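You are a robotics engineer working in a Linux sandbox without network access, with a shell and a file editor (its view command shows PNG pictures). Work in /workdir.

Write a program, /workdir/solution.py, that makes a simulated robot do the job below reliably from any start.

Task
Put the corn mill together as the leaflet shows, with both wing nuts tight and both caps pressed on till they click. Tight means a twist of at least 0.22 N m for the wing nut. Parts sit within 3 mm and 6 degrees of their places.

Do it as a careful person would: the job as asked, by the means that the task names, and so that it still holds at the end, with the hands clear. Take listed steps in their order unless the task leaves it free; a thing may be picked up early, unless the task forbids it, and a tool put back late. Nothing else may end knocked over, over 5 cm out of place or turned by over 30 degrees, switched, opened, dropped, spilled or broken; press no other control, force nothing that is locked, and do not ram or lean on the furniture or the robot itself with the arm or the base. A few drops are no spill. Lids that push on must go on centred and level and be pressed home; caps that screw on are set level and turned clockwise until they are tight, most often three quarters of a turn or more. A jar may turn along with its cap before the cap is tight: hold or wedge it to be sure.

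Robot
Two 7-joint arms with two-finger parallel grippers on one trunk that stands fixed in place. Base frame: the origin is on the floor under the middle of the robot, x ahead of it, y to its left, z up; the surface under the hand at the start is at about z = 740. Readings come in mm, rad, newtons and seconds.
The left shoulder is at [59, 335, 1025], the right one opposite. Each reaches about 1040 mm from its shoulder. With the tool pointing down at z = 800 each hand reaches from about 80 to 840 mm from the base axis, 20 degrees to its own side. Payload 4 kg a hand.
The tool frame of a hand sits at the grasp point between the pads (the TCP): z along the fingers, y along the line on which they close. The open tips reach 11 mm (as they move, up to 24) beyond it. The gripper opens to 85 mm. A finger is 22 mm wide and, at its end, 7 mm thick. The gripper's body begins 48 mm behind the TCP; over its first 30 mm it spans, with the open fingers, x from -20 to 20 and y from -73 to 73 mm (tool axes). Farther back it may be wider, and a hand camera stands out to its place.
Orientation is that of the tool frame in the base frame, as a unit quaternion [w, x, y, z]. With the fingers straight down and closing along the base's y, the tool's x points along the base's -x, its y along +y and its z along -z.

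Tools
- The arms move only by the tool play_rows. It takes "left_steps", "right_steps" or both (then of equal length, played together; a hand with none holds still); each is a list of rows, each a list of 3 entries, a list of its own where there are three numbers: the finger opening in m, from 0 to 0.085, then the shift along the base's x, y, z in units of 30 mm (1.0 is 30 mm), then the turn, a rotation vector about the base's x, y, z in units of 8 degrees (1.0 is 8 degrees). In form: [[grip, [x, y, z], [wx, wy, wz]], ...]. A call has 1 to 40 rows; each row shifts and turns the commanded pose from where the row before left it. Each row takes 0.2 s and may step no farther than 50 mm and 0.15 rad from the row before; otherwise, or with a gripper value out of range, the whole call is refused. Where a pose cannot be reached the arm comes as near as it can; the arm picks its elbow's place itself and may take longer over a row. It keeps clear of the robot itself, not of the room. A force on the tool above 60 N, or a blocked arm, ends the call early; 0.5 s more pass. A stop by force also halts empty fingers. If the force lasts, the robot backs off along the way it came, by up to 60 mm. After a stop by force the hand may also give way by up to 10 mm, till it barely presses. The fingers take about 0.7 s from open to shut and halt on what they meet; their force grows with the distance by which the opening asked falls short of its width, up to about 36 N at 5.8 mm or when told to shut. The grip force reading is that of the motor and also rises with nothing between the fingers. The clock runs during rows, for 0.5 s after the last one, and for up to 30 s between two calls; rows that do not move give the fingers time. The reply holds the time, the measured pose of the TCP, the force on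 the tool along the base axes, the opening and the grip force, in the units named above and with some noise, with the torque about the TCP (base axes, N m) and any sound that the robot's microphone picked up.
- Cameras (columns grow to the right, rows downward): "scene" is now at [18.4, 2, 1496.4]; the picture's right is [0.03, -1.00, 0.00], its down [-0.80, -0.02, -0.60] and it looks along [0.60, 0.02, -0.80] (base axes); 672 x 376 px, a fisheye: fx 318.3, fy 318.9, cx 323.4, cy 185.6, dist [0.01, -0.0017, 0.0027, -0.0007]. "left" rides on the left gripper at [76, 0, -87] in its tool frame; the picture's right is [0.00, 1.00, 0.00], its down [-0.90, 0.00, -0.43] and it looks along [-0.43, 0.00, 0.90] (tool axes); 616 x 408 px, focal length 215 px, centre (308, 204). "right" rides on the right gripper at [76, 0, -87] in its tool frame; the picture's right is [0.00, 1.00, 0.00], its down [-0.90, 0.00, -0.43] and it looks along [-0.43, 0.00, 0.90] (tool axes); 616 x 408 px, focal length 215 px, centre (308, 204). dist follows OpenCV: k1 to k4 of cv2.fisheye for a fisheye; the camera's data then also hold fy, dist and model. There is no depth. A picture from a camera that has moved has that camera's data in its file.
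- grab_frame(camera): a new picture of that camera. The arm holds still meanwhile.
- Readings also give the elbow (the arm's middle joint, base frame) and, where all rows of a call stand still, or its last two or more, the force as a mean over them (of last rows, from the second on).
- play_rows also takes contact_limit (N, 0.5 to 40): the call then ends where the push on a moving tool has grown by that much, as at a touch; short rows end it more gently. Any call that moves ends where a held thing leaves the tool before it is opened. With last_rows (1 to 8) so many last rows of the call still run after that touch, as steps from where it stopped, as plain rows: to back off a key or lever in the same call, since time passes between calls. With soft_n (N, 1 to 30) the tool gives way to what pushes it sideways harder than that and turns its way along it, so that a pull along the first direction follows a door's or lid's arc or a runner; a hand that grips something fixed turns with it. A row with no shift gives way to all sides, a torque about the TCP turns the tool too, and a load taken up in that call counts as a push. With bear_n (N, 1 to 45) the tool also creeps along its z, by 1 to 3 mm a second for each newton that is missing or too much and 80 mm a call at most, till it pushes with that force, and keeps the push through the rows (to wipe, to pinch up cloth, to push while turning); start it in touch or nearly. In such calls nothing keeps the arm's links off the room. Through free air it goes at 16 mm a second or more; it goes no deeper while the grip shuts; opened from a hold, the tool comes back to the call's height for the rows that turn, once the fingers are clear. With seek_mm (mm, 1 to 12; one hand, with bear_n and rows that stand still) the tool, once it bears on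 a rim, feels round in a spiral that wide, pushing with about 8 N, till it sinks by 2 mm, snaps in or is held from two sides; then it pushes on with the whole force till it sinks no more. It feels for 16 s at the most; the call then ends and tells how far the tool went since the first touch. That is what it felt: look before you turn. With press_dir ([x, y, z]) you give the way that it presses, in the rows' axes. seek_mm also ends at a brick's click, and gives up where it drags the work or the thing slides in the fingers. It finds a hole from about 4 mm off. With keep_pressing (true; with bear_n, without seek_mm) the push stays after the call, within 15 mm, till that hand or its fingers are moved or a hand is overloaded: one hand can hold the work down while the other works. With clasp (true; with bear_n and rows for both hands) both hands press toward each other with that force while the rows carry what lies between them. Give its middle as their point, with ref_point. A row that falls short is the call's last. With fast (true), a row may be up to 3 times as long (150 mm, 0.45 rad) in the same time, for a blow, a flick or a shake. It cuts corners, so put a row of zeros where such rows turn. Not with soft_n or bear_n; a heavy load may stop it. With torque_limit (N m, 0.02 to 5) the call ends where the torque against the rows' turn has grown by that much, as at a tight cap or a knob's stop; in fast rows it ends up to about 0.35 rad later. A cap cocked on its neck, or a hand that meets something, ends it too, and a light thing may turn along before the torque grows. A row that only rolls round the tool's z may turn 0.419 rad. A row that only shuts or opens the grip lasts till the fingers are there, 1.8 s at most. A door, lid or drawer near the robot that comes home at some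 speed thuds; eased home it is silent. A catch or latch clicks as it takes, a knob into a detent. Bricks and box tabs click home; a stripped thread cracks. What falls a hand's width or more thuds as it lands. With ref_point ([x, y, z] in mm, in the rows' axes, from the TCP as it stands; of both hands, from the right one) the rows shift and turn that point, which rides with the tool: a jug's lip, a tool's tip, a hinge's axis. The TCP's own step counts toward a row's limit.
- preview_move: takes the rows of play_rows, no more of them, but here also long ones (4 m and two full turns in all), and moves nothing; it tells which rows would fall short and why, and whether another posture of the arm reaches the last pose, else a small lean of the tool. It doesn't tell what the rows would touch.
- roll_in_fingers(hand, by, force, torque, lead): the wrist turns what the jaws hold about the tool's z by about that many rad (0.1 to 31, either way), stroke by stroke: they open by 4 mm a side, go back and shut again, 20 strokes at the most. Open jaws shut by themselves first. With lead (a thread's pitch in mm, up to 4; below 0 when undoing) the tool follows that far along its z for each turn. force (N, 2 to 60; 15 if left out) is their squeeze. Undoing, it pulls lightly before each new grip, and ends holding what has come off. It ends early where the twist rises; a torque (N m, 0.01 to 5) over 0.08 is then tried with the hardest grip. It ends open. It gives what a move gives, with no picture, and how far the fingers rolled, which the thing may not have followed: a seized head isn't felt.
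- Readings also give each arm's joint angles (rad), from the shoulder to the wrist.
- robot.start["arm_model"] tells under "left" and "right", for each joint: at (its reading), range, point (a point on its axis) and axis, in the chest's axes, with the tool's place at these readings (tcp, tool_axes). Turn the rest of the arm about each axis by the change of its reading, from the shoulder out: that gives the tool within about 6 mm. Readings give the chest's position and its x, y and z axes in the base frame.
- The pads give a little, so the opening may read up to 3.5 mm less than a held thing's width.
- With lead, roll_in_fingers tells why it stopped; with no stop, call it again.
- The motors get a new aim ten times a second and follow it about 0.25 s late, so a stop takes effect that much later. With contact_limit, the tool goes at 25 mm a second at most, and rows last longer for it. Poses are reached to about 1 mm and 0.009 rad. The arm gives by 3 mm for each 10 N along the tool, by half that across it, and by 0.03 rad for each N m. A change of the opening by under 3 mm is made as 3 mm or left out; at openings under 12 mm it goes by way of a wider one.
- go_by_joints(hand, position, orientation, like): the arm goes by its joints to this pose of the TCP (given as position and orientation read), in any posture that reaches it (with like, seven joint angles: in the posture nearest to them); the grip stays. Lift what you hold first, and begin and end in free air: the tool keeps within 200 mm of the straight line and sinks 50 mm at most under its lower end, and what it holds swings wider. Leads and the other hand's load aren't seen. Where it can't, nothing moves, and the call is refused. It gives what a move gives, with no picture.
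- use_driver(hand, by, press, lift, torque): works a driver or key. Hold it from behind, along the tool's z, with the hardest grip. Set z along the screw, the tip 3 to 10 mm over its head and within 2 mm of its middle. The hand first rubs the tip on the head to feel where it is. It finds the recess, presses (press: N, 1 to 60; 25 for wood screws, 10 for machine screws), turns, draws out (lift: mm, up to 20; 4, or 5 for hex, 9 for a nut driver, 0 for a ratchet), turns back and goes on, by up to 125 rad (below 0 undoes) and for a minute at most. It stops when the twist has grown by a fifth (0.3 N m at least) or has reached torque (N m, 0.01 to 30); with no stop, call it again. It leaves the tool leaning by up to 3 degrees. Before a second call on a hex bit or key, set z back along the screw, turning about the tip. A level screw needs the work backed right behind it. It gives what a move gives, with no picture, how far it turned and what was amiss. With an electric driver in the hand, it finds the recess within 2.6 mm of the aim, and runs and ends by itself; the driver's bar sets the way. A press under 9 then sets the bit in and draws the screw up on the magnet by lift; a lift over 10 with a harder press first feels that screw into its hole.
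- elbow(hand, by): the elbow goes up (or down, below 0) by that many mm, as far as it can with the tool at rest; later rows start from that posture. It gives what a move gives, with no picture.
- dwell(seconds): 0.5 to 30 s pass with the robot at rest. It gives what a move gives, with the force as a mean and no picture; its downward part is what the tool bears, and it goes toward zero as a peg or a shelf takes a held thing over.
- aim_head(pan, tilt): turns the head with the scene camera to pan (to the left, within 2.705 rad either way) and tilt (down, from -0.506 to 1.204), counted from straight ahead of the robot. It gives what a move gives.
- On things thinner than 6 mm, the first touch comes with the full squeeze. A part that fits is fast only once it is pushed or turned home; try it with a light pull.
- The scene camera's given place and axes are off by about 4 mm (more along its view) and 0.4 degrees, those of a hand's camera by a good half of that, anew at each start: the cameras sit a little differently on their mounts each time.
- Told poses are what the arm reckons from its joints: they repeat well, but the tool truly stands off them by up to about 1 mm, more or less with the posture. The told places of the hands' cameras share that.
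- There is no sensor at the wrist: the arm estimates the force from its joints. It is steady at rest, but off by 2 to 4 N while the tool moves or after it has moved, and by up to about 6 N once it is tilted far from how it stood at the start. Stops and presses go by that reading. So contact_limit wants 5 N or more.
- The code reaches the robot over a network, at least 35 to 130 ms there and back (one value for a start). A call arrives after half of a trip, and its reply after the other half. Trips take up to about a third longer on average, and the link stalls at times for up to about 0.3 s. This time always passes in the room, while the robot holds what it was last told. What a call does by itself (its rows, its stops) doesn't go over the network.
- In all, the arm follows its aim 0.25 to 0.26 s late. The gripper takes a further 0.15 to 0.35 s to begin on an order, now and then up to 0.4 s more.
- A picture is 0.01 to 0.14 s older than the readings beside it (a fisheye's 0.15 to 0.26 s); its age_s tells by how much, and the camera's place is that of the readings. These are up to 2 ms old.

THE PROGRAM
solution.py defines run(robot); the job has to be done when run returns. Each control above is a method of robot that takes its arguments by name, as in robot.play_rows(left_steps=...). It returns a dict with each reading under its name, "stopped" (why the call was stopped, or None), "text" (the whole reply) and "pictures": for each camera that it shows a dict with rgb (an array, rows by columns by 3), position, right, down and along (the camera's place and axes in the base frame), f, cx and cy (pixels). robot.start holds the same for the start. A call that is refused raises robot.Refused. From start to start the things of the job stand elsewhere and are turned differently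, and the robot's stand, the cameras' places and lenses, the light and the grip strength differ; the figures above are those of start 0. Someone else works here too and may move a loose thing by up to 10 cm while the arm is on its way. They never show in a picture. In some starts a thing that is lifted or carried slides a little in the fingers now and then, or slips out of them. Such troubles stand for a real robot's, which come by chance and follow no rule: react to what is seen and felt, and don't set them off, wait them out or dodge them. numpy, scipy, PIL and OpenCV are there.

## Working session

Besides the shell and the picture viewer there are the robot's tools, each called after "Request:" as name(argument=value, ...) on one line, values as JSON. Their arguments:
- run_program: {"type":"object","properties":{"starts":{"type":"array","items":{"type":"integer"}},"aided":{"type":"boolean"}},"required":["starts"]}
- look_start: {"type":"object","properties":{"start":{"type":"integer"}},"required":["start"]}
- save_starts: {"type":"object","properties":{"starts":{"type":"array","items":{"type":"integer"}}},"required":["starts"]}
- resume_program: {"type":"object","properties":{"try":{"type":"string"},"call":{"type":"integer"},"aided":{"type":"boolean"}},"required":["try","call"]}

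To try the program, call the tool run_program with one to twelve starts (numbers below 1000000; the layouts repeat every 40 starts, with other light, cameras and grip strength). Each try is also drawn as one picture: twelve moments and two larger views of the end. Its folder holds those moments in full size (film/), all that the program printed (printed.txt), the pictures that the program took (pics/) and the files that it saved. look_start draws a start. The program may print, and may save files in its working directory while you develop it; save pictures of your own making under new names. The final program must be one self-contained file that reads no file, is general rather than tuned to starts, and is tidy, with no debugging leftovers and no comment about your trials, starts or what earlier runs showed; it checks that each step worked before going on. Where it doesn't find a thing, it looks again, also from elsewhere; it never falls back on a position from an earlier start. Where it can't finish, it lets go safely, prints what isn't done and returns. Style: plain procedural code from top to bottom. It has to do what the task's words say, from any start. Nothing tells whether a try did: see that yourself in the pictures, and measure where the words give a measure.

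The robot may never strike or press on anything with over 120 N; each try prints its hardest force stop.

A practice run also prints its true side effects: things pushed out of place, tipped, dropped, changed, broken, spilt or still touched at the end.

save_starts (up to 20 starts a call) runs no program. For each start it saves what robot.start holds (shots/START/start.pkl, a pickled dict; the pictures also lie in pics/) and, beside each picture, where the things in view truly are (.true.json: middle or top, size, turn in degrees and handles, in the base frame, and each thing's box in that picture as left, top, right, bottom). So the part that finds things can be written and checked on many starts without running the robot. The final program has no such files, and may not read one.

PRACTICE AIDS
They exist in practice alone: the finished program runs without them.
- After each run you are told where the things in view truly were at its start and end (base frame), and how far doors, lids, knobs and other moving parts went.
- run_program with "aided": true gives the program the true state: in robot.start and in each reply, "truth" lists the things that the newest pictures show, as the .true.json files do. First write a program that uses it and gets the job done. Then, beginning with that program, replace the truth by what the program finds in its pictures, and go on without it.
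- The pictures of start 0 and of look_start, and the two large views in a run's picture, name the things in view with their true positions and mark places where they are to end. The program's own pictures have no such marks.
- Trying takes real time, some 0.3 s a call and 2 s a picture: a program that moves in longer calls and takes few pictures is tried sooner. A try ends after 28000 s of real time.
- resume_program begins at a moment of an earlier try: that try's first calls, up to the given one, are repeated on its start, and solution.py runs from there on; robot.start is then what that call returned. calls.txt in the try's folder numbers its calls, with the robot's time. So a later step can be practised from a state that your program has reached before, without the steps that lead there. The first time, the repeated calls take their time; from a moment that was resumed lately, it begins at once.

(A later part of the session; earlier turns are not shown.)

```bash
cd /workdir/dev && cat src/20_* src/30_*
```

```text
# ---------------------------------------------------------------- fitting models to pictures

def packed(image):
    """An image of values under 8 in 16 bits, as sample takes it."""
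    return np.int16(image * 4096)


def make_view(picture, tool=None, gap=85.0, mount=np.eye(4)):
    """A picture with its camera's pose; mount corrects the pose that is told."""
    camera = pose(*picture['position'])
    axes = np.c_[picture['right'], picture['down'], picture['along']]
    camera[:3, :3] = Rotation.from_matrix(axes).as_matrix()
    rgb = packed(cv2.GaussianBlur(np.float32(picture['rgb']) / 255, (0, 0), 0.7))
    return {'rgb': rgb, 'camera': camera @ mount, 'tool': tool, 'gap': gap, 'load': [], 'fields': {},
            'focal': np.array([picture['f'], picture.get('fy', picture['f'])]),
            'centre': np.array([picture['cx'], picture['cy']]) - 0.5,
            'fisheye': picture['dist'] if picture.get('model') == 'fisheye' else None}


def project(view, points):
    axes, eye = view['camera'][:3, :3].T, view['camera'][:3, 3:]
    x, y, z = axes @ points.reshape(-1, 3).T - axes @ eye
    if view['fisheye'] is None:
        scale = 1 / np.maximum(z, 1.0)
    else:
        radius = np.hypot(x, y) + 1e-9
        angle = np.arctan2(radius, z)
        scale = angle * np.polyval([*view['fisheye'][::-1], 1], angle ** 2) / radius
    pixels = [centre + focal * side * scale for centre, focal, side in zip(view['centre'], view['focal'], (x, y))]
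    return np.stack(pixels, -1).reshape(points.shape[:-1] + (2,))


def in_frame(view, pixels):
    high, wide, _ = view['rgb'].shape
    return (abs(pixels[..., 0] - wide / 2) < wide / 2 - 6) & (abs(pixels[..., 1] - high / 2) < high / 2 - 6)


def sample(image, pixels):
    flat = np.float32(pixels).reshape(-1, 2)
    padded = np.resize(flat, (len(flat) // 1024 + 1, 1024, 2))
    values = cv2.remap(image, padded, None, cv2.INTER_LINEAR, borderMode=cv2.BORDER_REPLICATE)
    values = np.float32(values.reshape(-1, *image.shape[2:])[:len(flat)]) / 4096
    return values.reshape(pixels.shape[:-1] + image.shape[2:])


def in_sight(view, points, things):
    """Which points are in the picture and hidden neither by the hand and its load nor by things."""
    seen = in_frame(view, project(view, points))
    to_eye = view['camera'][:3, 3] - points
    steps = np.r_[0.8, 1.6, np.arange(2.5, 60, 2.5), np.arange(60, 220, 5)]
    steps = np.minimum(steps, length(to_eye)[:, None] - 10)
    rays = points[:, None] + unit(to_eye)[:, None] * steps[..., None]
    for kind, frame in [*things, *view['load']]:
        into = inverse(frame)
        ends, ways = apply(into, points)[:, :2], unit((to_eye @ into[:3, :3].T)[:, :2])
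        nearest = ends + ways * np.maximum(-(ends * ways).sum(1), 0)[:, None]
        near = seen & (length(nearest) < RADII[kind] + 1)
        if near.any():
            seen[near] = (part_distance(kind, apply(into, rays[near])) > -0.08).all(1)
    if view['tool'] is not None:
        steps = np.minimum(np.arange(30, 150, 3), length(to_eye)[:, None] - 1)
        rays = view['camera'][:3, 3] - unit(to_eye)[:, None] * steps[..., None]
        local = apply(inverse(view['tool']), rays[seen])
        seen[seen] = (hand_distance(local, view['gap']) > 0.9).all(1)
    return seen


def visible_edges(view, kind, frame, others=()):
    """Points and directions, in the part's frame, of the edges that the view shows."""
    eye = apply(inverse(frame), view['camera'][:3, 3])
    edges = np.vstack([EDGES[kind], upright_edges(kind, eye)])
    return edges[in_sight(view, apply(frame, edges[:, :3]), [(kind, frame), *others])]


def edge_pixels(view, edges, frame):
    """Where edges fall in the picture, and the directions across them."""
    pixels = project(view, apply(frame, edges[:, :3]))
    along = project(view, apply(frame, edges[:, :3] + 0.2 * edges[:, 3:])) - pixels
    return pixels, unit(along) @ [[0, -1], [1, 0]]


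def contrast_image(rgb):
    """Brightness and two colour differences, on a scale that shade changes little."""
    mix = np.float32([[0.33, 0.34, 0.33], [0.8, -0.8, 0], [0.3, 0.3, -0.6]])
    return cv2.transform(cv2.log(rgb + np.float32(0.1)), mix)


def edge_directions(image):
    """For each pixel, how clearly an edge runs there and its doubled angle."""
    gx = cv2.Scharr(image, -1, 1, 0, scale=1 / 32)
    gy = cv2.Scharr(image, -1, 0, 1, scale=1 / 32)
    xx, yy, xy = (np.einsum('ijc,ijc->ij', a, b) for a, b in ((gx, gx), (gy, gy), (gx, gy)))
    return np.dstack([xx - yy, 2 * xy]) / (xx + yy + 0.04 ** 2)[..., None]


def edge_field(view, blur):
    if blur not in view['fields']:
        field = edge_directions(contrast_image(np.float32(view['rgb']) / 4096))
        view['fields'][blur] = packed(cv2.GaussianBlur(field, (0, 0), blur))
    return view['fields'][blur]


def edge_scores(view, edges, frame, shifts, blur):
    """For each shift of the part, the summed agreement of its edges with the picture."""
    across = edge_pixels(view, edges, frame)[1]
    doubled = np.c_[across[:, 0] ** 2 - across[:, 1] ** 2, 2 * across[:, 0] * across[:, 1]]
    pixels = project(view, apply(frame, edges[:, :3]) + shifts[:, None])
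    return np.einsum('spc,pc->s', sample(edge_field(view, blur), pixels), doubled)


def match(views, kind, frame, others=()):
    """From 0 to 1: how well the pictures show the part at this pose."""
    total, count = 0.0, 0
    for view in views:
        edges = visible_edges(view, kind, frame, others)
        total += edge_scores(view, edges, frame, np.zeros((1, 3)), 0.5)[0]
        count += len(edges)
    return total / max(count, 12)


def edge_offsets(view, pixels, across, reach):
    """How many pixels off the picture's edge lies at each point, and its weight."""
    steps = np.arange(-reach - 1, reach + 1.01, 0.25)
    lines = pixels[:, None] + steps[:, None] * across[:, None]
    along = across[:, None] @ [[0, -1], [1, 0]]
    colours = sum(sample(view['rgb'], lines + k * along) for k in (-1, 0, 1)) / 3
    change = (colours[:, 4:] - colours[:, :-4]) / (colours.mean((1, 2))[:, None, None] + 0.1)
    slope = length(change + 1.5 * (change - change.mean(2, keepdims=True))) / 1.7
    steps, middle = steps[3:-3], slope[:, 1:-1]
    peaks = (middle >= slope[:, :-2]) & (middle > slope[:, 2:])
    best = (peaks * np.sqrt(middle) * np.exp(-(steps / reach) ** 2)).argmax(1)
    rows = np.arange(len(pixels))
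    strength = middle[rows, best] * peaks[rows, best]
    crest = np.maximum(middle - 0.75 * strength[:, None], 0) * (abs(steps - steps[best, None]) < 1.1)
    offsets = (crest * steps).sum(1) / (crest.sum(1) + 1e-9)
    return offsets, strength ** 2 / (strength ** 2 + 0.08 ** 2)


def edge_equations(view, edges, frame, pivot, reach):
    """Weighted linear equations for the shift and the turn about pivot that fit a view."""
    pixels, across = edge_pixels(view, edges, frame)
    offsets, weights = edge_offsets(view, pixels, across, reach)
    points = apply(frame, edges[:, :3])
    by_shift = np.stack([((project(view, points + 0.1 * axis) - pixels) * across).sum(1) / 0.1
                         for axis in np.eye(3)], 1)
    by_turn = np.radians(np.cross(points - pivot, by_shift))
    weights = np.sqrt(weights / (1 + (offsets / (0.3 * reach)) ** 2))
    return np.c_[by_shift, by_turn] * weights[:, None], offsets * weights


def group_edges(view, group, frame, others):
    """Like visible_edges, for parts (kind, pose in frame) that move as one."""
    placed = [(kind, frame @ local) for kind, local in group]
    found = []
    for i, (_, local) in enumerate(group):
        edges = visible_edges(view, *placed[i], [*others, *placed[:i], *placed[i + 1:]])
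        found.append(np.c_[apply(local, edges[:, :3]), edges[:, 3:] @ local[:3, :3].T])
    return np.vstack(found)


def refine(views, kind, frame, slack, others=(), axes=None, reaches=(4, 3, 2, 2, 1.5, 1.5), riders=()):
    """Fits the pose; slack tells how freely it shifts along and turns about the axes."""
    axes = pose(*frame[:3, 3]) if axes is None else axes
    basis = np.kron(np.eye(2), axes[:3, :3]) * slack
    group = [(name, inverse(frame) @ place) for name, place in [(kind, frame), *riders]]
    moved = np.zeros(6)
    for step, reach in enumerate(reaches):
        if step % 3 == 0:
            edges = [group_edges(view, group, frame, others) for view in views]
        equations = [edge_equations(view, shown, frame, axes[:3, 3], reach)
                     for view, shown in zip(views, edges)]
        a = np.vstack([rows for rows, _ in equations]) @ basis
        b = np.concatenate([values for _, values in equations])
        change = np.linalg.solve(a.T @ a + np.eye(6), a.T @ b - moved)
        moved += change
        change = basis @ change
        frame = shifted(turned(frame, change[3:], axes[:3, 3]), change[:3])
    return frame


def search(views, kind, frame, span, step, turns=(0,), others=(), lifts=(0,), blur=1.2):
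    """The best pose on a level grid of shifts round frame, with turns about the vertical and lifts."""
    line = np.arange(-span, span + 0.01, step)
    shifts = np.array(list(itertools.product(line, line, lifts)))
    best = (-np.inf, frame)
    for turn in turns:
        trial = turned(frame, turn * UP, middle_of(kind, frame))
        edges = [visible_edges(view, kind, trial, others) for view in views]
        edges = [shown[::len(shown) // 150 + 1] for shown in edges]
        scores = sum(edge_scores(view, shown, trial, shifts, blur) for view, shown in zip(views, edges))
        scores = scores / max(sum(map(len, edges)), 12)
        if scores.max() > best[0]:
            best = (scores.max(), shifted(trial, shifts[scores.argmax()]))
    return best[1]


def fit_mount(views, kind, frame):
    """The correction of a camera's told pose that makes its views of a standing part agree, and the part's pose."""
    edges = [visible_edges(view, kind, frame) for view in views]
    stiffness = np.diag(1 / np.repeat([2.0, 0.2, 20.0], 3) ** 2)
    mount, moved = np.eye(4), np.zeros(9)
    for reach in (7, 6, 5, 4, 3, 3, 2, 2, 1.5, 1.5):
        normal, right = stiffness, -stiffness @ moved
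        for view, shown in zip(views, edges):
            camera = view['camera'] @ mount
            rows, values = edge_equations(dict(view, camera=camera), shown, frame, frame[:3, 3], reach)
            about_eye = rows[:, 3:] + np.radians(np.cross(frame[:3, 3] - camera[:3, 3], rows[:, :3]))
            a = np.c_[-rows[:, :3] @ camera[:3, :3], -about_eye @ camera[:3, :3], rows[:, [0, 1, 5]]]
            normal, right = normal + a.T @ a, right + a.T @ values
        change = np.linalg.solve(normal, right)
        moved += change
        mount = mount @ shifted(turned(np.eye(4), change[3:6], np.zeros(3)), change[:3])
        frame = shifted(frame, (*change[6:8], 0)) @ pose(yaw=change[8])
    return mount, frame


# ---------------------------------------------------------------- finding the parts

# raised: height of its foot over the mat; period: the turn after which it looks the same
# (0 if round); usual: the match of a true fit; circles: telling ones, as (radius, height).
Look = collections.namedtuple('Look', 'count colour raised period usual circles')
LOOKS = {
    'base': Look(1, 'red', 0, 180, 0.65, [(23, 22), (40, 15)]),
    'bridge': Look(1, 'red', 7, 180, 0.75, [(7.3, 10), (16, 10)]),
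    'crank': Look(1, 'red', 0, 360, 0.65, [(11, 22)]),
    'pan': Look(1, None, 0, 0, 0.65, [(75, 36), (24.6, 2)]),
    'hopper': Look(1, None, 0, 0, 0.65, [(51, 60), (29, 5)]),
    'runner stone': Look(1, None, 0, 180, 0.65, [(50, 23.5), (21.2, 38)]),
    'bed stone': Look(1, None, 0, 0, 0.7, [(50, 23.5), (7.3, 38)]),
    'tube': Look(2, 'black', 0, 0, 0.7, [(9, 122), (9, 60)]),
    'worm': Look(1, 'green', 0, 0, 0.7, [(10, 28)]),
    'blue cap': Look(1, 'blue', 0, 0, 0.73, [(7.1, 8)]),
    'black cap': Look(1, 'black', 0, 0, 0.78, [(10, 8)]),
    'grip': Look(1, 'brown', 0, 0, 0.72, [(12, 44)]),
    'bush': Look(2, 'brown', 0, 0, 0.66, [(11, 20)]),
    'wing nut': Look(2, 'brown', 0, 180, 0.48, [(8.2, 11)]),
    'spindle': Look(1, None, 0, 90, 0.4, []),
    'washer': Look(2, None, 7, 0, 0.58, [(8, 1.6), (4.3, 1.6)]),
}

# The rolls at which a part comes to rest when it has fallen over.
ROLLS = {'wing nut': (90, 128), 'bush': (72, 90, 180), 'worm': (90,), 'grip': (90, 180),
         'black cap': (90, 180), 'blue cap': (90, 180), 'tube': (90,), 'spindle': (90,)}

# The mat's rails, pegs, socket and rest as (x, y, long, wide, high) in its own frame,
# and which of them are made for which parts: the first places to look at.
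FIXTURES = [(-50, -170, 8, 44, 7), (90, -170, 8, 44, 7), (200, -170, 8, 30, 7), (250, -170, 8, 30, 7),
            (-85, -110, 7, 7, 9), (-35, -110, 7, 7, 9), (20, -110, 7, 7, 10), (170, 50, 20, 20, 17),
            (230, 50, 7, 7, 11), (285, 50, 7, 7, 11), (335, 50, 7, 7, 10), (235, -30, 5, 5, 9),
            (320, -30, 8, 30, 15)]
HOLDERS = {'bridge': [(20, -170)], 'washer': [(200, -170), (250, -170)],
           'tube': [(230, 50), (285, 50)], 'spindle': [(170, 50)],
           'bush': [(-85, -110), (-35, -110)], 'worm': [(20, -110)], 'grip': [(335, 50)]}
MAT_CLOUD = np.vstack([contour(SHAPES['mat'][0], 0, 3, 300)[0],
                       *(contour(block(long, wide, 0, high, x, y), high, 2)[0] for x, y, long, wide, high in FIXTURES)])
CELL = 2.0
FAIR, SURE = 0.55, 0.85
METALS = ('bush', 'wing nut')
SLENDER = ('spindle', 'tube')
SMALL = ('bush', 'worm', 'wing nut', 'grip', 'black cap', 'blue cap')


def colour_map(view, colour):
    """From 0 to 1, how much each pixel has the colour; the bright pixels count as white."""
    if colour not in view['fields']:
        rgb = np.float32(view['rgb']) / 16
        pixels = rgb[::4, ::4].reshape(-1, 3)
        pixels = pixels[pixels.max(1) < 250]
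        white = np.median(pixels[pixels.sum(1) >= np.percentile(pixels.sum(1), 75)], 0)
        r, g, b = cv2.split(np.log((rgb + 8) / (white + 8)))
        margin = {'red': lambda: np.minimum(r - 2 * g + b, r - g) - 0.2,
                  'brown': lambda: np.minimum(np.minimum(g - b - 0.2, r - g + 0.05), 2 * g - b - r + 0.25),
                  'green': lambda: np.minimum(g - r - 0.15, g - b),
                  'blue': lambda: np.minimum(b - g - 0.22, g - r),
                  'black': lambda: (cv2.morphologyEx(r, cv2.MORPH_BLACKHAT, np.ones((71, 71))) - 0.6) / 3
                  }[colour]()
        view['fields'][colour] = packed(np.clip(margin / 0.15, 0, 1))
    return view['fields'][colour]


def colour_share(view, kind, frame, others=()):
    """How much of the part's place in the picture has its colour."""
    points = apply(frame, HULLS[kind][::len(HULLS[kind]) // 60 + 1] * 0.8)
    points = points[in_sight(view, points, others)]
    return sample(colour_map(view, LOOKS[kind].colour), project(view, points)).sum() / max(len(points), 5)


def likeness(views, kind, frame, others=()):
    """About 1 where the pictures show the part at this pose; glare may hide a metal's colour."""
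    score = match(views, kind, frame, others) / LOOKS[kind].usual
    if LOOKS[kind].colour:
        least = 0.7 if kind in METALS else 0.2
        score *= min(1.0, least + 2 * max(colour_share(view, kind, frame, others) for view in views))
    return score


def outlook(view, points):
    """How well a view is placed to show points: near, from above and past the hand."""
    pixels, to_eye = project(view, points), view['camera'][:3, 3] - points
    free = in_frame(view, pixels) & ((pixels[..., 1] < 245) | (view['tool'] is None))
    return free * (view['focal'][0] * to_eye[..., 2] / length(to_eye) ** 2) ** 2


def best_views(views, kind, place, roll=0):
    ends = np.array([place, place + (10 if roll else HEIGHTS[kind]) * UP])
    return sorted(views, key=lambda view: -outlook(view, ends).min())[:3 if LOOKS[kind].circles else 5]


def slender_places(views, kind, region, roll):
    """The places in region (x0, y0, x1, y1), best first, with a thin part's flanks."""
    fits = []
    for place in itertools.product(*(np.arange(region[i] + 25, region[i + 2], 60) for i in (0, 1)), [MAT]):
        near = best_views(views, kind, np.array(place), roll)
        frame = resting(kind, place, MAT, roll)
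        frame = search(near, kind, frame, 30, 3, range(0, 180, 4)) if roll else search(near, kind, frame, 30, 2)
        fits.append((likeness(near, kind, frame), np.r_[middle_of(kind, frame)[:2], MAT]))
    return [place for _, place in sorted(fits, key=lambda fit: -fit[0])]


def circle_score(view, kind, radius, plane):
    """For a grid of middles, how well a view shows a level circle with the part's colour."""
    pixels = project(view, plane)
    reach = int(radius / CELL) + 3
    v, u = np.mgrid[-reach:reach + 1, -reach:reach + 1]
    ring = np.exp(-(np.hypot(u, v) - radius / CELL) ** 2 / 1.2)
    kernel = ring / ring.sum() * np.exp(2j * np.arctan2(v, u))
    field = edge_directions(contrast_image(sample(view['rgb'], pixels)))
    score = cv2.filter2D(field[..., 0], -1, kernel.real) + cv2.filter2D(field[..., 1], -1, kernel.imag)
    if not LOOKS[kind].colour:
        return score
    side = round(0.85 * radius / CELL) * 2 + 1
    share = cv2.blur(sample(colour_map(view, LOOKS[kind].colour), pixels), (side, side))
    return (score + 0.3) * (share + (0.4 if kind in METALS else 0.1))


def circle_scores(views, kind, feet):
    """For a grid of places, how well the pictures show the part's circles and colour there."""
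    total, weights = np.zeros(feet.shape[:2]), np.full(feet.shape[:2], 0.03)
    for view, (radius, height) in itertools.product(views, LOOKS[kind].circles):
        eye = view['camera'][:3, 3]
        near = abs(feet[0, :, 1] - eye[1]) < eye[2] - MAT
        if near.any():
            plane = feet[:, near] + height * UP
            weight = outlook(view, plane)
            total[:, near] += weight * circle_score(view, kind, radius, plane)
            weights[:, near] += weight
    return total / weights


def colour_scores(views, kind, feet):
    """For a grid of places, how much the pictures show the part's colour just over them."""
    plane = feet + 8 * UP
    weights = [outlook(view, plane) for view in views]
    shares = [sample(colour_map(view, LOOKS[kind].colour), project(view, plane)) for view in views]
    return cv2.GaussianBlur(np.sum(np.multiply(weights, shares), 0) / (sum(weights) + 0.03), (0, 0), 3)


def peak_places(views, kind, region, scores):
    """The places in region (x0, y0, x1, y1), best first, that get the highest scores."""
    x, y = np.mgrid[region[0]:region[2]:CELL, region[1]:region[3]:CELL]
    feet = np.dstack([x, y, np.full_like(x, MAT + LOOKS[kind].raised)])
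    score = np.maximum(scores(views, kind, feet), scores(views, kind, feet + (TABLE - MAT) * UP))
    peaks = (score == cv2.dilate(score, np.ones((11, 11)))) & (score > 0.04)
    return feet[peaks][np.argsort(-score[peaks])]


def depth_within(place, kind, frame):
    """How far a place lies within a thing's footprint."""
    footprint = cv2.convexHull(np.float32(apply(frame, HULLS[kind])[:, :2]))
    return cv2.pointPolygonTest(footprint, (float(place[0]), float(place[1])), True)


def is_taken(place, known):
    return any(depth_within(place, *thing) > -4 for thing in known)


def refine_resting(views, kind, frame, others, free=5.0, height=0.0):
    """Like refine, for a part that may shift by free and turn on what it rests on."""
    lying = is_lying(frame)
    turn = 2 * free if lying or LOOKS[kind].period else 0
    slack = [free, free, max(height, 0.5 * lying), 3 * lying, 0, turn]
    return refine(views, kind, frame, slack, others, pose(*middle_of(kind, frame), heading_of(frame)), (3, 2, 1.5))


def colour_search(views, kind, place, span):
    """The pose near place at which a long part covers most of its colour."""
    line = np.arange(-span, span + 0.01, 4)
    shifts = place + np.array([(x, y, 0) for x in line for y in line])
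    hull = HULLS[kind][HULLS[kind][:, 2] < 35][::3] * [0.94, 0.8, 1]
    best = (-1.0, None)
    for yaw in range(0, LOOKS[kind].period, 4):
        points = apply(pose(yaw=yaw), hull) + shifts[:, None]
        shares = sum(sample(colour_map(view, LOOKS[kind].colour), project(view, points)).mean(1) for view in views)
        if shares.max() > best[0]:
            best = (shares.max(), pose(*shifts[shares.argmax()], yaw))
    return best[1]


def fit_near(views, kind, frame, turns, known):
    """The likeness and pose of a part that rests within a few mm of frame."""
    frame = refine_resting(views, kind, search(views, kind, frame, 8, 2, turns, known), known)
    return likeness(views, kind, frame, known), frame


def best_fit(fits):
    return max(fits, key=lambda fit: fit[0])


def levels_at(kind, place, mat):
    """The heights at which a part may rest: on the mat or its rails, or on the table beside it."""
    depth = np.inf if mat is None else depth_within(place, 'mat', mat)
    return {level for level, possible in ((MAT, depth > -15), (MAT + LOOKS[kind].raised, depth > 0),
                                          (TABLE, depth < 10)) if possible}


def fit_askew(views, kind, fit, known):
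    """The better of a fit and the same part raised or tipped, as it is when it rests on something."""
    if is_lying(fit[1]):
        return fit
    slack = [4, 4, 4, 6, 6, 6 * bool(LOOKS[kind].period)]
    frame = refine(views, kind, fit[1], slack, known, pose(*middle_of(kind, fit[1])), (5, 4, 3, 3, 2, 2, 1.5))
    lift = abs(apply(frame, HULLS[kind]) - apply(fit[1], HULLS[kind]))[:, 2].max()
    score = likeness(views, kind, frame, known)
    note('      askew', kind, fit[0], score, lift, frame)  # DBG
    return (score, frame) if lift > 2.5 and score > fit[0] + 0.15 and lowest(kind, frame) > TABLE - 2 else fit


def fit_resting(views, kind, place, known, mat, rolls=(0,)):
    """Like fit_near, for a part turned any way, on the mat or beside it."""
    fits = []
    for level, roll in itertools.product(levels_at(kind, place, mat), rolls):
        frame = resting(kind, place, level, roll)
        turns = range(0, 360 if roll % 180 else LOOKS[kind].period or 1, 4 if roll and kind in SLENDER else 15)
        if RADII[kind] > 90:
            frame, turns = colour_search(views[:2], kind, frame[:3, 3], 52), (-4, -2, 0, 2, 4)
            frame = search(views, kind, frame, 30, 3, turns, known)
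        fits.append(fit_near(views, kind, frame, turns, known))
    return best_fit(fits)


def identify(views, kind, place, known, mat, rolls):
    """Like fit_resting, with a likeness of 0 where another kind of part fits better."""
    views = best_views(views, kind, place, rolls[0])
    score, frame = fit_resting(views, kind, place, known, mat, rolls)
    rivals = [other for other in LOOKS if other != kind and LOOKS[other].colour == LOOKS[kind].colour == 'brown']
    if score > FAIR and any(fit_resting(views, other, place, known, mat)[0] > score for other in rivals):
        return 0.0, frame
    return score, frame


def likely_places(views, kind, region, mat, roll):
    """Places in region (x0, y0, x1, y1) to try, best first, each with a credit for how usual it is."""
    if mat is not None and not roll:
        for holder in HOLDERS.get(kind, []):
            x, y, z = apply(mat, [*holder, 0])
            if region[0] < x < region[2] and region[1] < y < region[3]:
                yield np.array([x, y, z]), 0.2
    if kind in SLENDER and (roll or not LOOKS[kind].circles):
        places = slender_places(views, kind, region, roll)
    else:
        places = peak_places(views, kind, region, colour_scores if roll else circle_scores)
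    for place in places:
        if mat is None or apply(inverse(mat), place)[1] > HULLS['mat'][:, 1].min() - 40:
            yield place, -0.1 if roll else 0.0


def distinct_fits(kind, fits, count):
    """The best count of the fits that are not in each other's way."""
    chosen = []
    for score, frame in sorted(fits, key=lambda fit: -fit[0]):
        if not is_taken(middle_of(kind, frame), [(kind, other) for _, other in chosen]):
            chosen.append((score, frame))
    return chosen[:count]


def find_parts(views, kind, count, region, known, mat=None, fallen=()):
    """The fits of up to count parts of a kind, standing or at the fallen rolls, apart from known things."""
    fits = []
    for rolls in filter(None, [(0,), fallen]):
        places = (likely for likely in likely_places(views, kind, region, mat, rolls[0])
                  if not is_taken(likely[0], known))
        for place, credit in itertools.islice(places, count + (3 if rolls[0] else 7)):
            score, frame = identify(views, kind, place, known, mat, rolls)
            note('   try', kind, place[:2], round(score, 2), frame)  # DBG
            if score > FAIR and not is_taken(middle_of(kind, frame), known):
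                fits = distinct_fits(kind, [*fits, (score + credit, frame)], count)
            if len(fits) == count and fits[-1][0] > SURE:
                return fits
    return fits
```

```bash
cd /workdir/dev && cat src/40_* src/50_*
```

```text
# ---------------------------------------------------------------- moving the arms

class Trouble(Exception):
    """A step did not work."""


SIDES = {'left': 1, 'right': -1}
FINGERS_DOWN = np.diag([-1.0, 1.0, -1.0, 1.0])
CAMERA_AT = np.array([76.0, 0.0, -87.0])
CAMERA_LEAN = 25.5


def tool_pose(point, yaw, lean=0.0):
    """Fingers down, closing on a level line; a lean above 0 lowers the camera's side."""
    return pose(*point, yaw, -lean) @ FINGERS_DOWN


def lean_of(tool):
    return np.degrees(np.arctan2(-tool[2, 0], -tool[2, 2]))


def tool_now(job, hand):
    tool = pose(*job['reply'][hand + '_position'])
    tool[:3, :3] = Rotation.from_quat(np.roll(job['reply'][hand + '_orientation'], -1)).as_matrix()
    return tool


def gap_now(job, hand):
    return job['reply'][hand + '_finger_gap']


def read_arm(start, hand):
    model = start['arm_model'][hand]
    points = np.array(model['point'])
    return {'shoulder': points[1] @ np.array(start['chest axes']) + start['chest position'],
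            'upper': length(points[3] - points[1]), 'fore': length(points[5] - points[3]),
            'hand': length(model['tcp'] - points[5]), 'side': SIDES[hand], 'neighbour': np.zeros((0, 3)),
            'roll sign': -np.sign(np.array(model['tool_axes'])[2] @ model['axis'][6])}


def to_wrist(arm, tool):
    return tool[:3, 3] - arm['hand'] * tool[:3, 2] - arm['shoulder']


def posture(arm, tool):
    """The arm's spare reach, and its wrist's twist, bend and roll with the elbow up."""
    wrist = to_wrist(arm, tool)
    spare = arm['upper'] + arm['fore'] - length(wrist)
    along = (arm['upper'] ** 2 - arm['fore'] ** 2 + wrist @ wrist) / (2 * length(wrist))
    left = unit(np.array([-wrist[1], wrist[0], 0]))
    outward = unit(np.cross(unit(wrist), left) + 0.25 * arm['side'] * left)
    elbow = along * unit(wrist) + np.sqrt(max(arm['upper'] ** 2 - along ** 2, 0)) * outward
    forearm = unit(wrist - elbow)
    hinge = unit(np.cross(forearm, tool[:3, 2]))
    twist = np.arccos(np.clip(hinge @ np.cross(outward, unit(wrist)), -1, 1))
    bend = np.arccos(forearm @ tool[:3, 2])
    roll = np.arctan2(-hinge @ tool[:3, 0], hinge @ tool[:3, 1])
    return spare, np.degrees(twist), np.degrees(bend), wrap(np.degrees(roll) - 180)


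def strain(arm, tool):
    """0 for an easy pose, more toward the arm's limits and the resting arm, inf beyond them."""
    wrist = to_wrist(arm, tool)
    if not 270 < length(wrist) < arm['upper'] + arm['fore'] - 10:
        return np.inf
    spare, twist, bend, roll = posture(arm, tool)
    apart = length((arm['neighbour'] - arm['shoulder'] - wrist)[:, :2]).min(initial=300)
    if twist > 85 or not 22 < bend < 110 or abs(roll) > 168 or apart < 200:
        return np.inf
    nearness = [(50 - spare) / 25, (spare - 420) / 40, (40 - bend) / 15, (bend - 100) / 10,
                (abs(roll) - 150) / 20, (280 - apart) / 50]
    return float((np.maximum(nearness, 0) ** 2).sum())


def is_too_far(arm, tool):
    return length(to_wrist(arm, tool)) > arm['upper'] + arm['fore'] - 8 or posture(arm, tool)[2] > 112


def within_reach(arm, tool):
    """The pose, drawn level toward the shoulder if the arm is too short or the wrist too bent for it."""
    if not is_too_far(arm, tool):
        return tool
    inward, drawn = -unit(to_wrist(arm, tool) * [1, 1, 0]), 256
    for less in (128, 64, 32, 16, 8, 4, 2):
        if not is_too_far(arm, shifted(tool, (drawn - less) * inward)):
            drawn -= less
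    return shifted(tool, drawn * inward)


def known_things(job, *but):
    """The kinds and poses of the things that have been found, without those in the hands."""
    return [(thing['kind'], thing['pose']) for thing in job['things']
            if thing['pose'] is not None and not any(thing is other for other in (*but, *job['loads'].values()))]


def obstacles(job, *but):
    return np.vstack([np.zeros((0, 3)), *(apply(frame, HULLS[kind]) for kind, frame in known_things(job, *but))])


def clearance(cloud, tool, gap, load=None):
    """The room between the hand, with the part that it holds, and a cloud of points."""
    local = apply(inverse(tool), cloud)
    near = (abs(local[:, 0] - 25) < 110) & (abs(local[:, 1]) < 110) & (local[:, 2] < 60)
    room = hand_distance(local[near], gap).min(initial=35)
    if load:
        local = apply(inverse(load['held']), local)
        local = local[(length(local[:, :2]) < RADII[load['kind']] + 35) & (local[:, 2] > -35)]
        for solid in SOLIDS[load['kind']]:
            room = shape_distance(solid, local).min(initial=room)
    return room


def rows_along(path, gap):
    """Rows that take the tool through the poses of path."""
    rows = []
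    for a, b in zip(path, path[1:]):
        shift, turn = b[:3, 3] - a[:3, 3], turn_between(a, b)
        count = int(max(length(shift) / 48, length(turn) / 8.4)) + 1
        rows += [[gap / 1000, (shift / count / 30).tolist(), (turn / count / 8).tolist()]] * count
    return rows


def still_rows(gap, count):
    return [[gap / 1000, [0, 0, 0], [0, 0, 0]]] * count


def between(a, b, share):
    return shifted(turned(a, turn_between(a, b) * share, a[:3, 3]), (b - a)[:3, 3] * share)


def lose_load(job, hand):
    """Takes note that the held part has fallen, somewhere under the hand."""
    thing, job['loads'][hand] = job['loads'][hand], None
    thing['pose'], thing['last place'] = None, thing['pose'][:3, 3]
    rise(job, hand, 50)
    raise Trouble(f"the {thing['kind']} slipped out of the fingers")


def play(job, hand, rows, **options):
    """Plays rows of any number; tells why they stopped, or None.

    The arm comes to rest a little off its aim, differently each time, so moves
    begin from the aim, which the readings correct only in part.
    """
    for first in range(0, len(rows), 40):
        job['reply'] = job['robot'].play_rows(**{hand + '_steps': rows[first:first + 40]}, **options)
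        job['sounds'] += re.findall(r'\w+', ' '.join(re.findall('heard: (.*)', job['reply']['text'])))
        trace(job, hand, options)  # DBG
        if job['reply']['stopped']:
            break
    aim, tool = job['aims'][hand], tool_now(job, hand)
    for _, shift, turn in rows:
        aim = shifted(turned(aim, 8 * np.array(turn), aim[:3, 3]), 30 * np.array(shift))
    off = length((tool - aim)[:3, 3]) > 2.5 or length(turn_between(aim, tool)) > 1
    job['aims'][hand] = between(aim, tool, 1 if off or 'bear_n' in options or job['reply']['stopped'] else 0.3)
    job['grip'][hand] = rows[-1][0] * 1000
    load = job['loads'][hand]
    if load:
        load['pose'] = tool @ load['held']
        if 'left the tool' in str(job['reply']['stopped']):
            lose_load(job, hand)
    return job['reply']['stopped']


def glide(job, hand, goal, count, **options):
    """A straight move in count rows."""
    path = [between(job['aims'][hand], goal, share) for share in np.linspace(0, 1, count + 1)]
    return play(job, hand, rows_along(path, job['grip'][hand]), **options)


def move(job, hand, goal, pace=20.0, **options):
    """A straight move of pace mm a row."""
    return glide(job, hand, goal, int(length((goal - job['aims'][hand])[:3, 3]) / pace) + 1, **options)


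def descend(job, hand, goal):
    """A straight move that is slow at its end and stops at a touch."""
    start = job['aims'][hand]
    far = length((goal - start)[:3, 3])
    left = [rest for rest in (*range(400, 4, -4), 4, 2.5, 1.2) if rest < far]
    path = [start, *(between(goal, start, rest / far) for rest in left), goal]
    return play(job, hand, rows_along(path, job['grip'][hand]), contact_limit=9)


def rise(job, hand, by, pace=12.0):
    move(job, hand, within_reach(job['arms'][hand], shifted(job['aims'][hand], by * UP)), pace)


def set_grip(job, hand, gap):
    play(job, hand, still_rows(gap, 1))


def bear(job, hand, force, rows=None, **options):
    """Presses straight down with that force."""
    rows = rows or still_rows(job['grip'][hand], 3)
    return play(job, hand, rows, bear_n=force, press_dir=[0, 0, -1], **options)


def arch(arm, start, goal, turn, height):
    """Three lists of poses: up from start to the height, over with the turn, and down to goal."""
    a, b = start[:3, 3], goal[:3, 3]
    corners = np.array([[*a, 0], [*a[:2], max(a[2], height), 0], [*b[:2], max(b[2], height), 1], [*b, 1]])
    lean, upright = lean_of(goal) - lean_of(start), min(abs(turn) / 90, 1)
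    legs = []
    for first, last in zip(corners, corners[1:]):
        angle = np.hypot(turn, lean) * (last[3] - first[3])
        count = int(np.ceil(max(length(last[:3] - first[:3]) / 34, angle / 6.3) - 0.02))
        legs.append([])
        for share in np.linspace(0, 1, count + 1)[1:]:
            *point, done = first + (last - first) * (share - 0.05 * np.sin(2 * np.pi * share))
            leaning = (lean_of(start) + lean * done) * (1 - upright * np.sin(np.pi * done))
            legs[-1].append(within_reach(arm, tool_pose(point, yaw_of(start) + turn * done, leaning)))
    return legs


def free_path(job, hand, goal, gap):
    """The lowest path to goal that keeps well clear of all things; failing that, the clearest."""
    arm, load, start = job['arms'][hand], job['loads'][hand], job['aims'][hand]
    roll = arm['roll sign'] * np.degrees(job['reply'][hand + '_joint angles'][6])
    bearings = [np.degrees(np.arctan2(*to_wrist(arm, tool)[1::-1])) for tool in (start, goal)]
    rough = posture(arm, goal)[3] - roll + bearings[1] - bearings[0]
    turn = rough + wrap(yaw_of(goal) - yaw_of(start) - rough)
    least = min(start[2, 3], goal[2, 3])
    if length((goal - start)[:2, 3]) > 160:
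        hang = max(tool[2, 3] - lowest(load['kind'], tool @ load['held']) for tool in (start, goal)) if load else 25
        least = max(least, MAT + 90 + hang)
    cloud, best = obstacles(job), (-np.inf, None)
    at_ends = [clearance(cloud, tool, gap, load) for tool in (start, goal)]
    for height in np.arange(least, max(least + 1, 1140), 15):
        up, over, down = arch(arm, start, goal, turn, height)
        path = [start, *up, *over, *down, goal]
        over = [path[len(up)], *over]
        over += [between(a, b, 0.5) for a, b in zip(over, over[1:])]
        wanted = ((up, min(at_ends[0], 8) - 3), (over, 18), (down, min(at_ends[1], 8) - 3))
        spare = min(clearance(cloud, tool, gap, load) - room for leg, room in wanted for tool in leg)
        if spare >= 0:
            return path
        if spare > best[0] + 1:
            best = (spare, path)
    note('   tight path', best[0], at_ends, max(tool[2, 3] for tool in best[1]))  # DBG
    return best[1]


def travel(job, hand, goal, gap=None):
    """Takes the hand to goal over everything that is in the way; tells if it arrived."""
    gap = job['grip'][hand] if gap is None else gap
    for _ in range(3):
        play(job, hand, rows_along(free_path(job, hand, goal, gap), gap))
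        tool = tool_now(job, hand)
        if length((tool - goal)[:3, 3]) < 4 and length(turn_between(tool, goal)) < 2:
            return True
        note('   travel short', hand, (tool - goal)[:3, 3].round(1), turn_between(tool, goal).round(1), job['reply'][hand + '_joint angles'], np.round(posture(job['arms'][hand], tool)), np.round(posture(job['arms'][hand], goal)))  # DBG
        if 'out of reach' not in job['reply']['text']:
            break
        job['reply'] = job['robot'].elbow(hand=hand, by=60)
    return False


def choose_rests(job):
    """Gives each hand a place to rest, high up beyond its end of the mat, that the other keeps away from."""
    for hand, other in itertools.permutations(SIDES):
        shoulder, side = job['arms'][hand]['shoulder'], SIDES[hand]
        y = side * max(side * job['base']['pose'][1, 3] + 500, 520)
        x = shoulder[0] + np.sqrt(max(380 ** 2 - (y - shoulder[1]) ** 2, 200 ** 2))
        job['arms'][hand]['rest'] = tool_pose((x, y, 1100), 150 * side)
        job['arms'][other]['neighbour'] = np.linspace(shoulder, (x, y, 1100), 8)


def park(job, hand):
    travel(job, hand, job['arms'][hand]['rest'])


def use_hand(job, hand):
    if job['at work'] != hand:
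        park(job, 'left' if hand == 'right' else 'right')
    job['at work'] = hand


def photograph(job, hand):
    picture = job['robot'].grab_frame(camera=hand)['pictures'][hand]
    view = make_view(picture, tool_now(job, hand), gap_now(job, hand), job['mounts'][hand])
    load = job['loads'][hand]
    if load:
        view['load'] = [(load['kind'], view['tool'] @ load['held'])]
    keep(job, hand, picture, view)  # DBG
    return view


def eye_pose(target, distance, yaw, lean, slant):
    """The tool's pose that sets its camera at a distance from target, slant off the vertical."""
    tool = tool_pose((0, 0, 0), yaw, lean)
    eye = target + distance * pose(yaw=yaw, pitch=-slant)[:3, 2]
    return shifted(tool, eye - apply(tool, CAMERA_AT))


def new_job(robot):
    job = {'robot': robot, 'reply': robot.start, 'things': [], 'base': None, 'mat': None,
           'at work': None, 'sounds': [],
           'arms': {hand: read_arm(robot.start, hand) for hand in SIDES},
           'grip': dict.fromkeys(SIDES, 85.0), 'loads': dict.fromkeys(SIDES),
           'mounts': {hand: np.eye(4) for hand in SIDES}}
    job['aims'] = {hand: tool_now(job, hand) for hand in SIDES}
    return job


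# ---------------------------------------------------------------- looking round

def things_of(job, kind):
    return [thing for thing in job['things'] if thing['kind'] == kind]


def look_at(job, hand, target, distance, yaws, slants=(10, 20, 30)):
    """A list with a view of target from the first easy pose, empty if there is none."""
    tools = [eye_pose(target, distance, SIDES[hand] * yaw, lean, slant)
             for yaw in yaws for slant in slants for lean in (0, -15, 15, -30, 30)
             if -30 < slant - lean - CAMERA_LEAN < 1]
    cloud = obstacles(job)
    tools = [tool for tool in tools if tool[2, 3] > MAT + 0.62 * distance and clearance(cloud, tool, 85) > 25]
    costs = [strain(job['arms'][hand], tool) + 0.05 * i for i, tool in enumerate(tools)]
    if min(costs, default=np.inf) == np.inf:
        return []
    use_hand(job, hand)
    travel(job, hand, tools[np.argmin(costs)], None if job['loads'][hand] else 85.0)
    return [photograph(job, hand)]


def facing_robot(frame):
    """Of a pose and its half turn, the one whose x points to the robot's right."""
    return frame @ pose(yaw=180 * (yaw_of(frame) > 0))


def find_base(job, views):
    """The base's rough pose from the views, or from new ones of the head's camera."""
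    robot = job['robot']
    for pan in (0.15, -0.3, 0.6, None):
        for _, frame in find_parts(views, 'base', 1, (250, -450, 950, 550), []):
            return facing_robot(frame)
        if pan is not None:
            robot.aim_head(pan=pan, tilt=0.95)
            views.append(make_view(robot.grab_frame(camera='scene')['pictures']['scene']))
    raise Trouble('the base of the mill is not in sight')


def look_over(job, hand):
    """Views of a hand's half of the mat; the base, seen from all round, corrects the camera's mount."""
    base = job['base']
    for _ in range(3):
        middle, wide, close = base['pose'][:3, 3], [], []
        for x, y in ((-150, 400), (40, 400), (40, 220), (-150, 220)):
            wide += look_at(job, hand, middle + [x, y * SIDES[hand], 0], 330, range(180, 0, -30))
        for yaw in (270, 180, 90, 0):
            close += look_at(job, hand, middle - [20, 0, 0], 330, yaw + np.array([0, 20, -20, 40]), (15, 5, 25, -5))
        frame = facing_robot(fit_resting(close, 'base', middle, [], None)[1])
        mount, base['pose'] = fit_mount(wide + close, 'base', frame)
        views = [dict(view, camera=view['camera'] @ mount) for view in wide + close]
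        matches = [match([view], 'base', base['pose']) for view in views]
        note('mount', hand, mount[:3, 3], turn_between(np.eye(4), mount), base['pose'], np.array(matches))  # DBG
        if min(matches) > 0.3:
            job['mounts'][hand] = mount
            return views
        park(job, hand)
        base['pose'] = find_base(job, [])
    raise Trouble('the base of the mill cannot be measured')


def around(place, span):
    return (*(place[:2] - span), *(place[:2] + span))


def find_mat(views, base):
    frame = search(views[::2], 'mat', base, 120, 4, np.arange(-30, 30.1, 1.5), blur=2)
    return refine(views, 'mat', frame, [5, 5, 0, 0, 0, 2], reaches=(7, 5, 4, 3, 2, 2))


def survey(job):
    """Finds the base, calibrates the hand cameras on it and finds the loose parts."""
    job['things'] = [{'kind': kind, 'pose': None, 'fitted': kind == 'base',
                      'last place': None, 'confirmed': False, 'misses': []}
                     for kind, look in LOOKS.items() for _ in range(look.count)]
    job['base'] = job['things'][0]
    pictures = job['robot'].start['pictures']
    job['base']['pose'] = find_base(job, [make_view(pictures['scene']),
                                          *(make_view(pictures[hand], tool_now(job, hand)) for hand in SIDES)])
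    choose_rests(job)
    views = look_over(job, 'right') + look_over(job, 'left')
    job['mat'] = find_mat(views, job['base']['pose'])
    outline = apply(job['mat'], HULLS['mat'])[:, :2]
    region = (*(outline.min(0) - 90), *(outline.max(0) + 90))
    for kind in list(LOOKS)[1:]:
        fallen = () if kind in SLENDER else ROLLS.get(kind)
        fits = find_parts(views, kind, LOOKS[kind].count, region, known_things(job), job['mat'], fallen)
        for thing, (_, frame) in zip(things_of(job, kind), fits):
            thing['pose'] = frame
            note('found', kind, _, frame, middle_of(kind, inverse(job['mat']) @ frame))  # DBG
```

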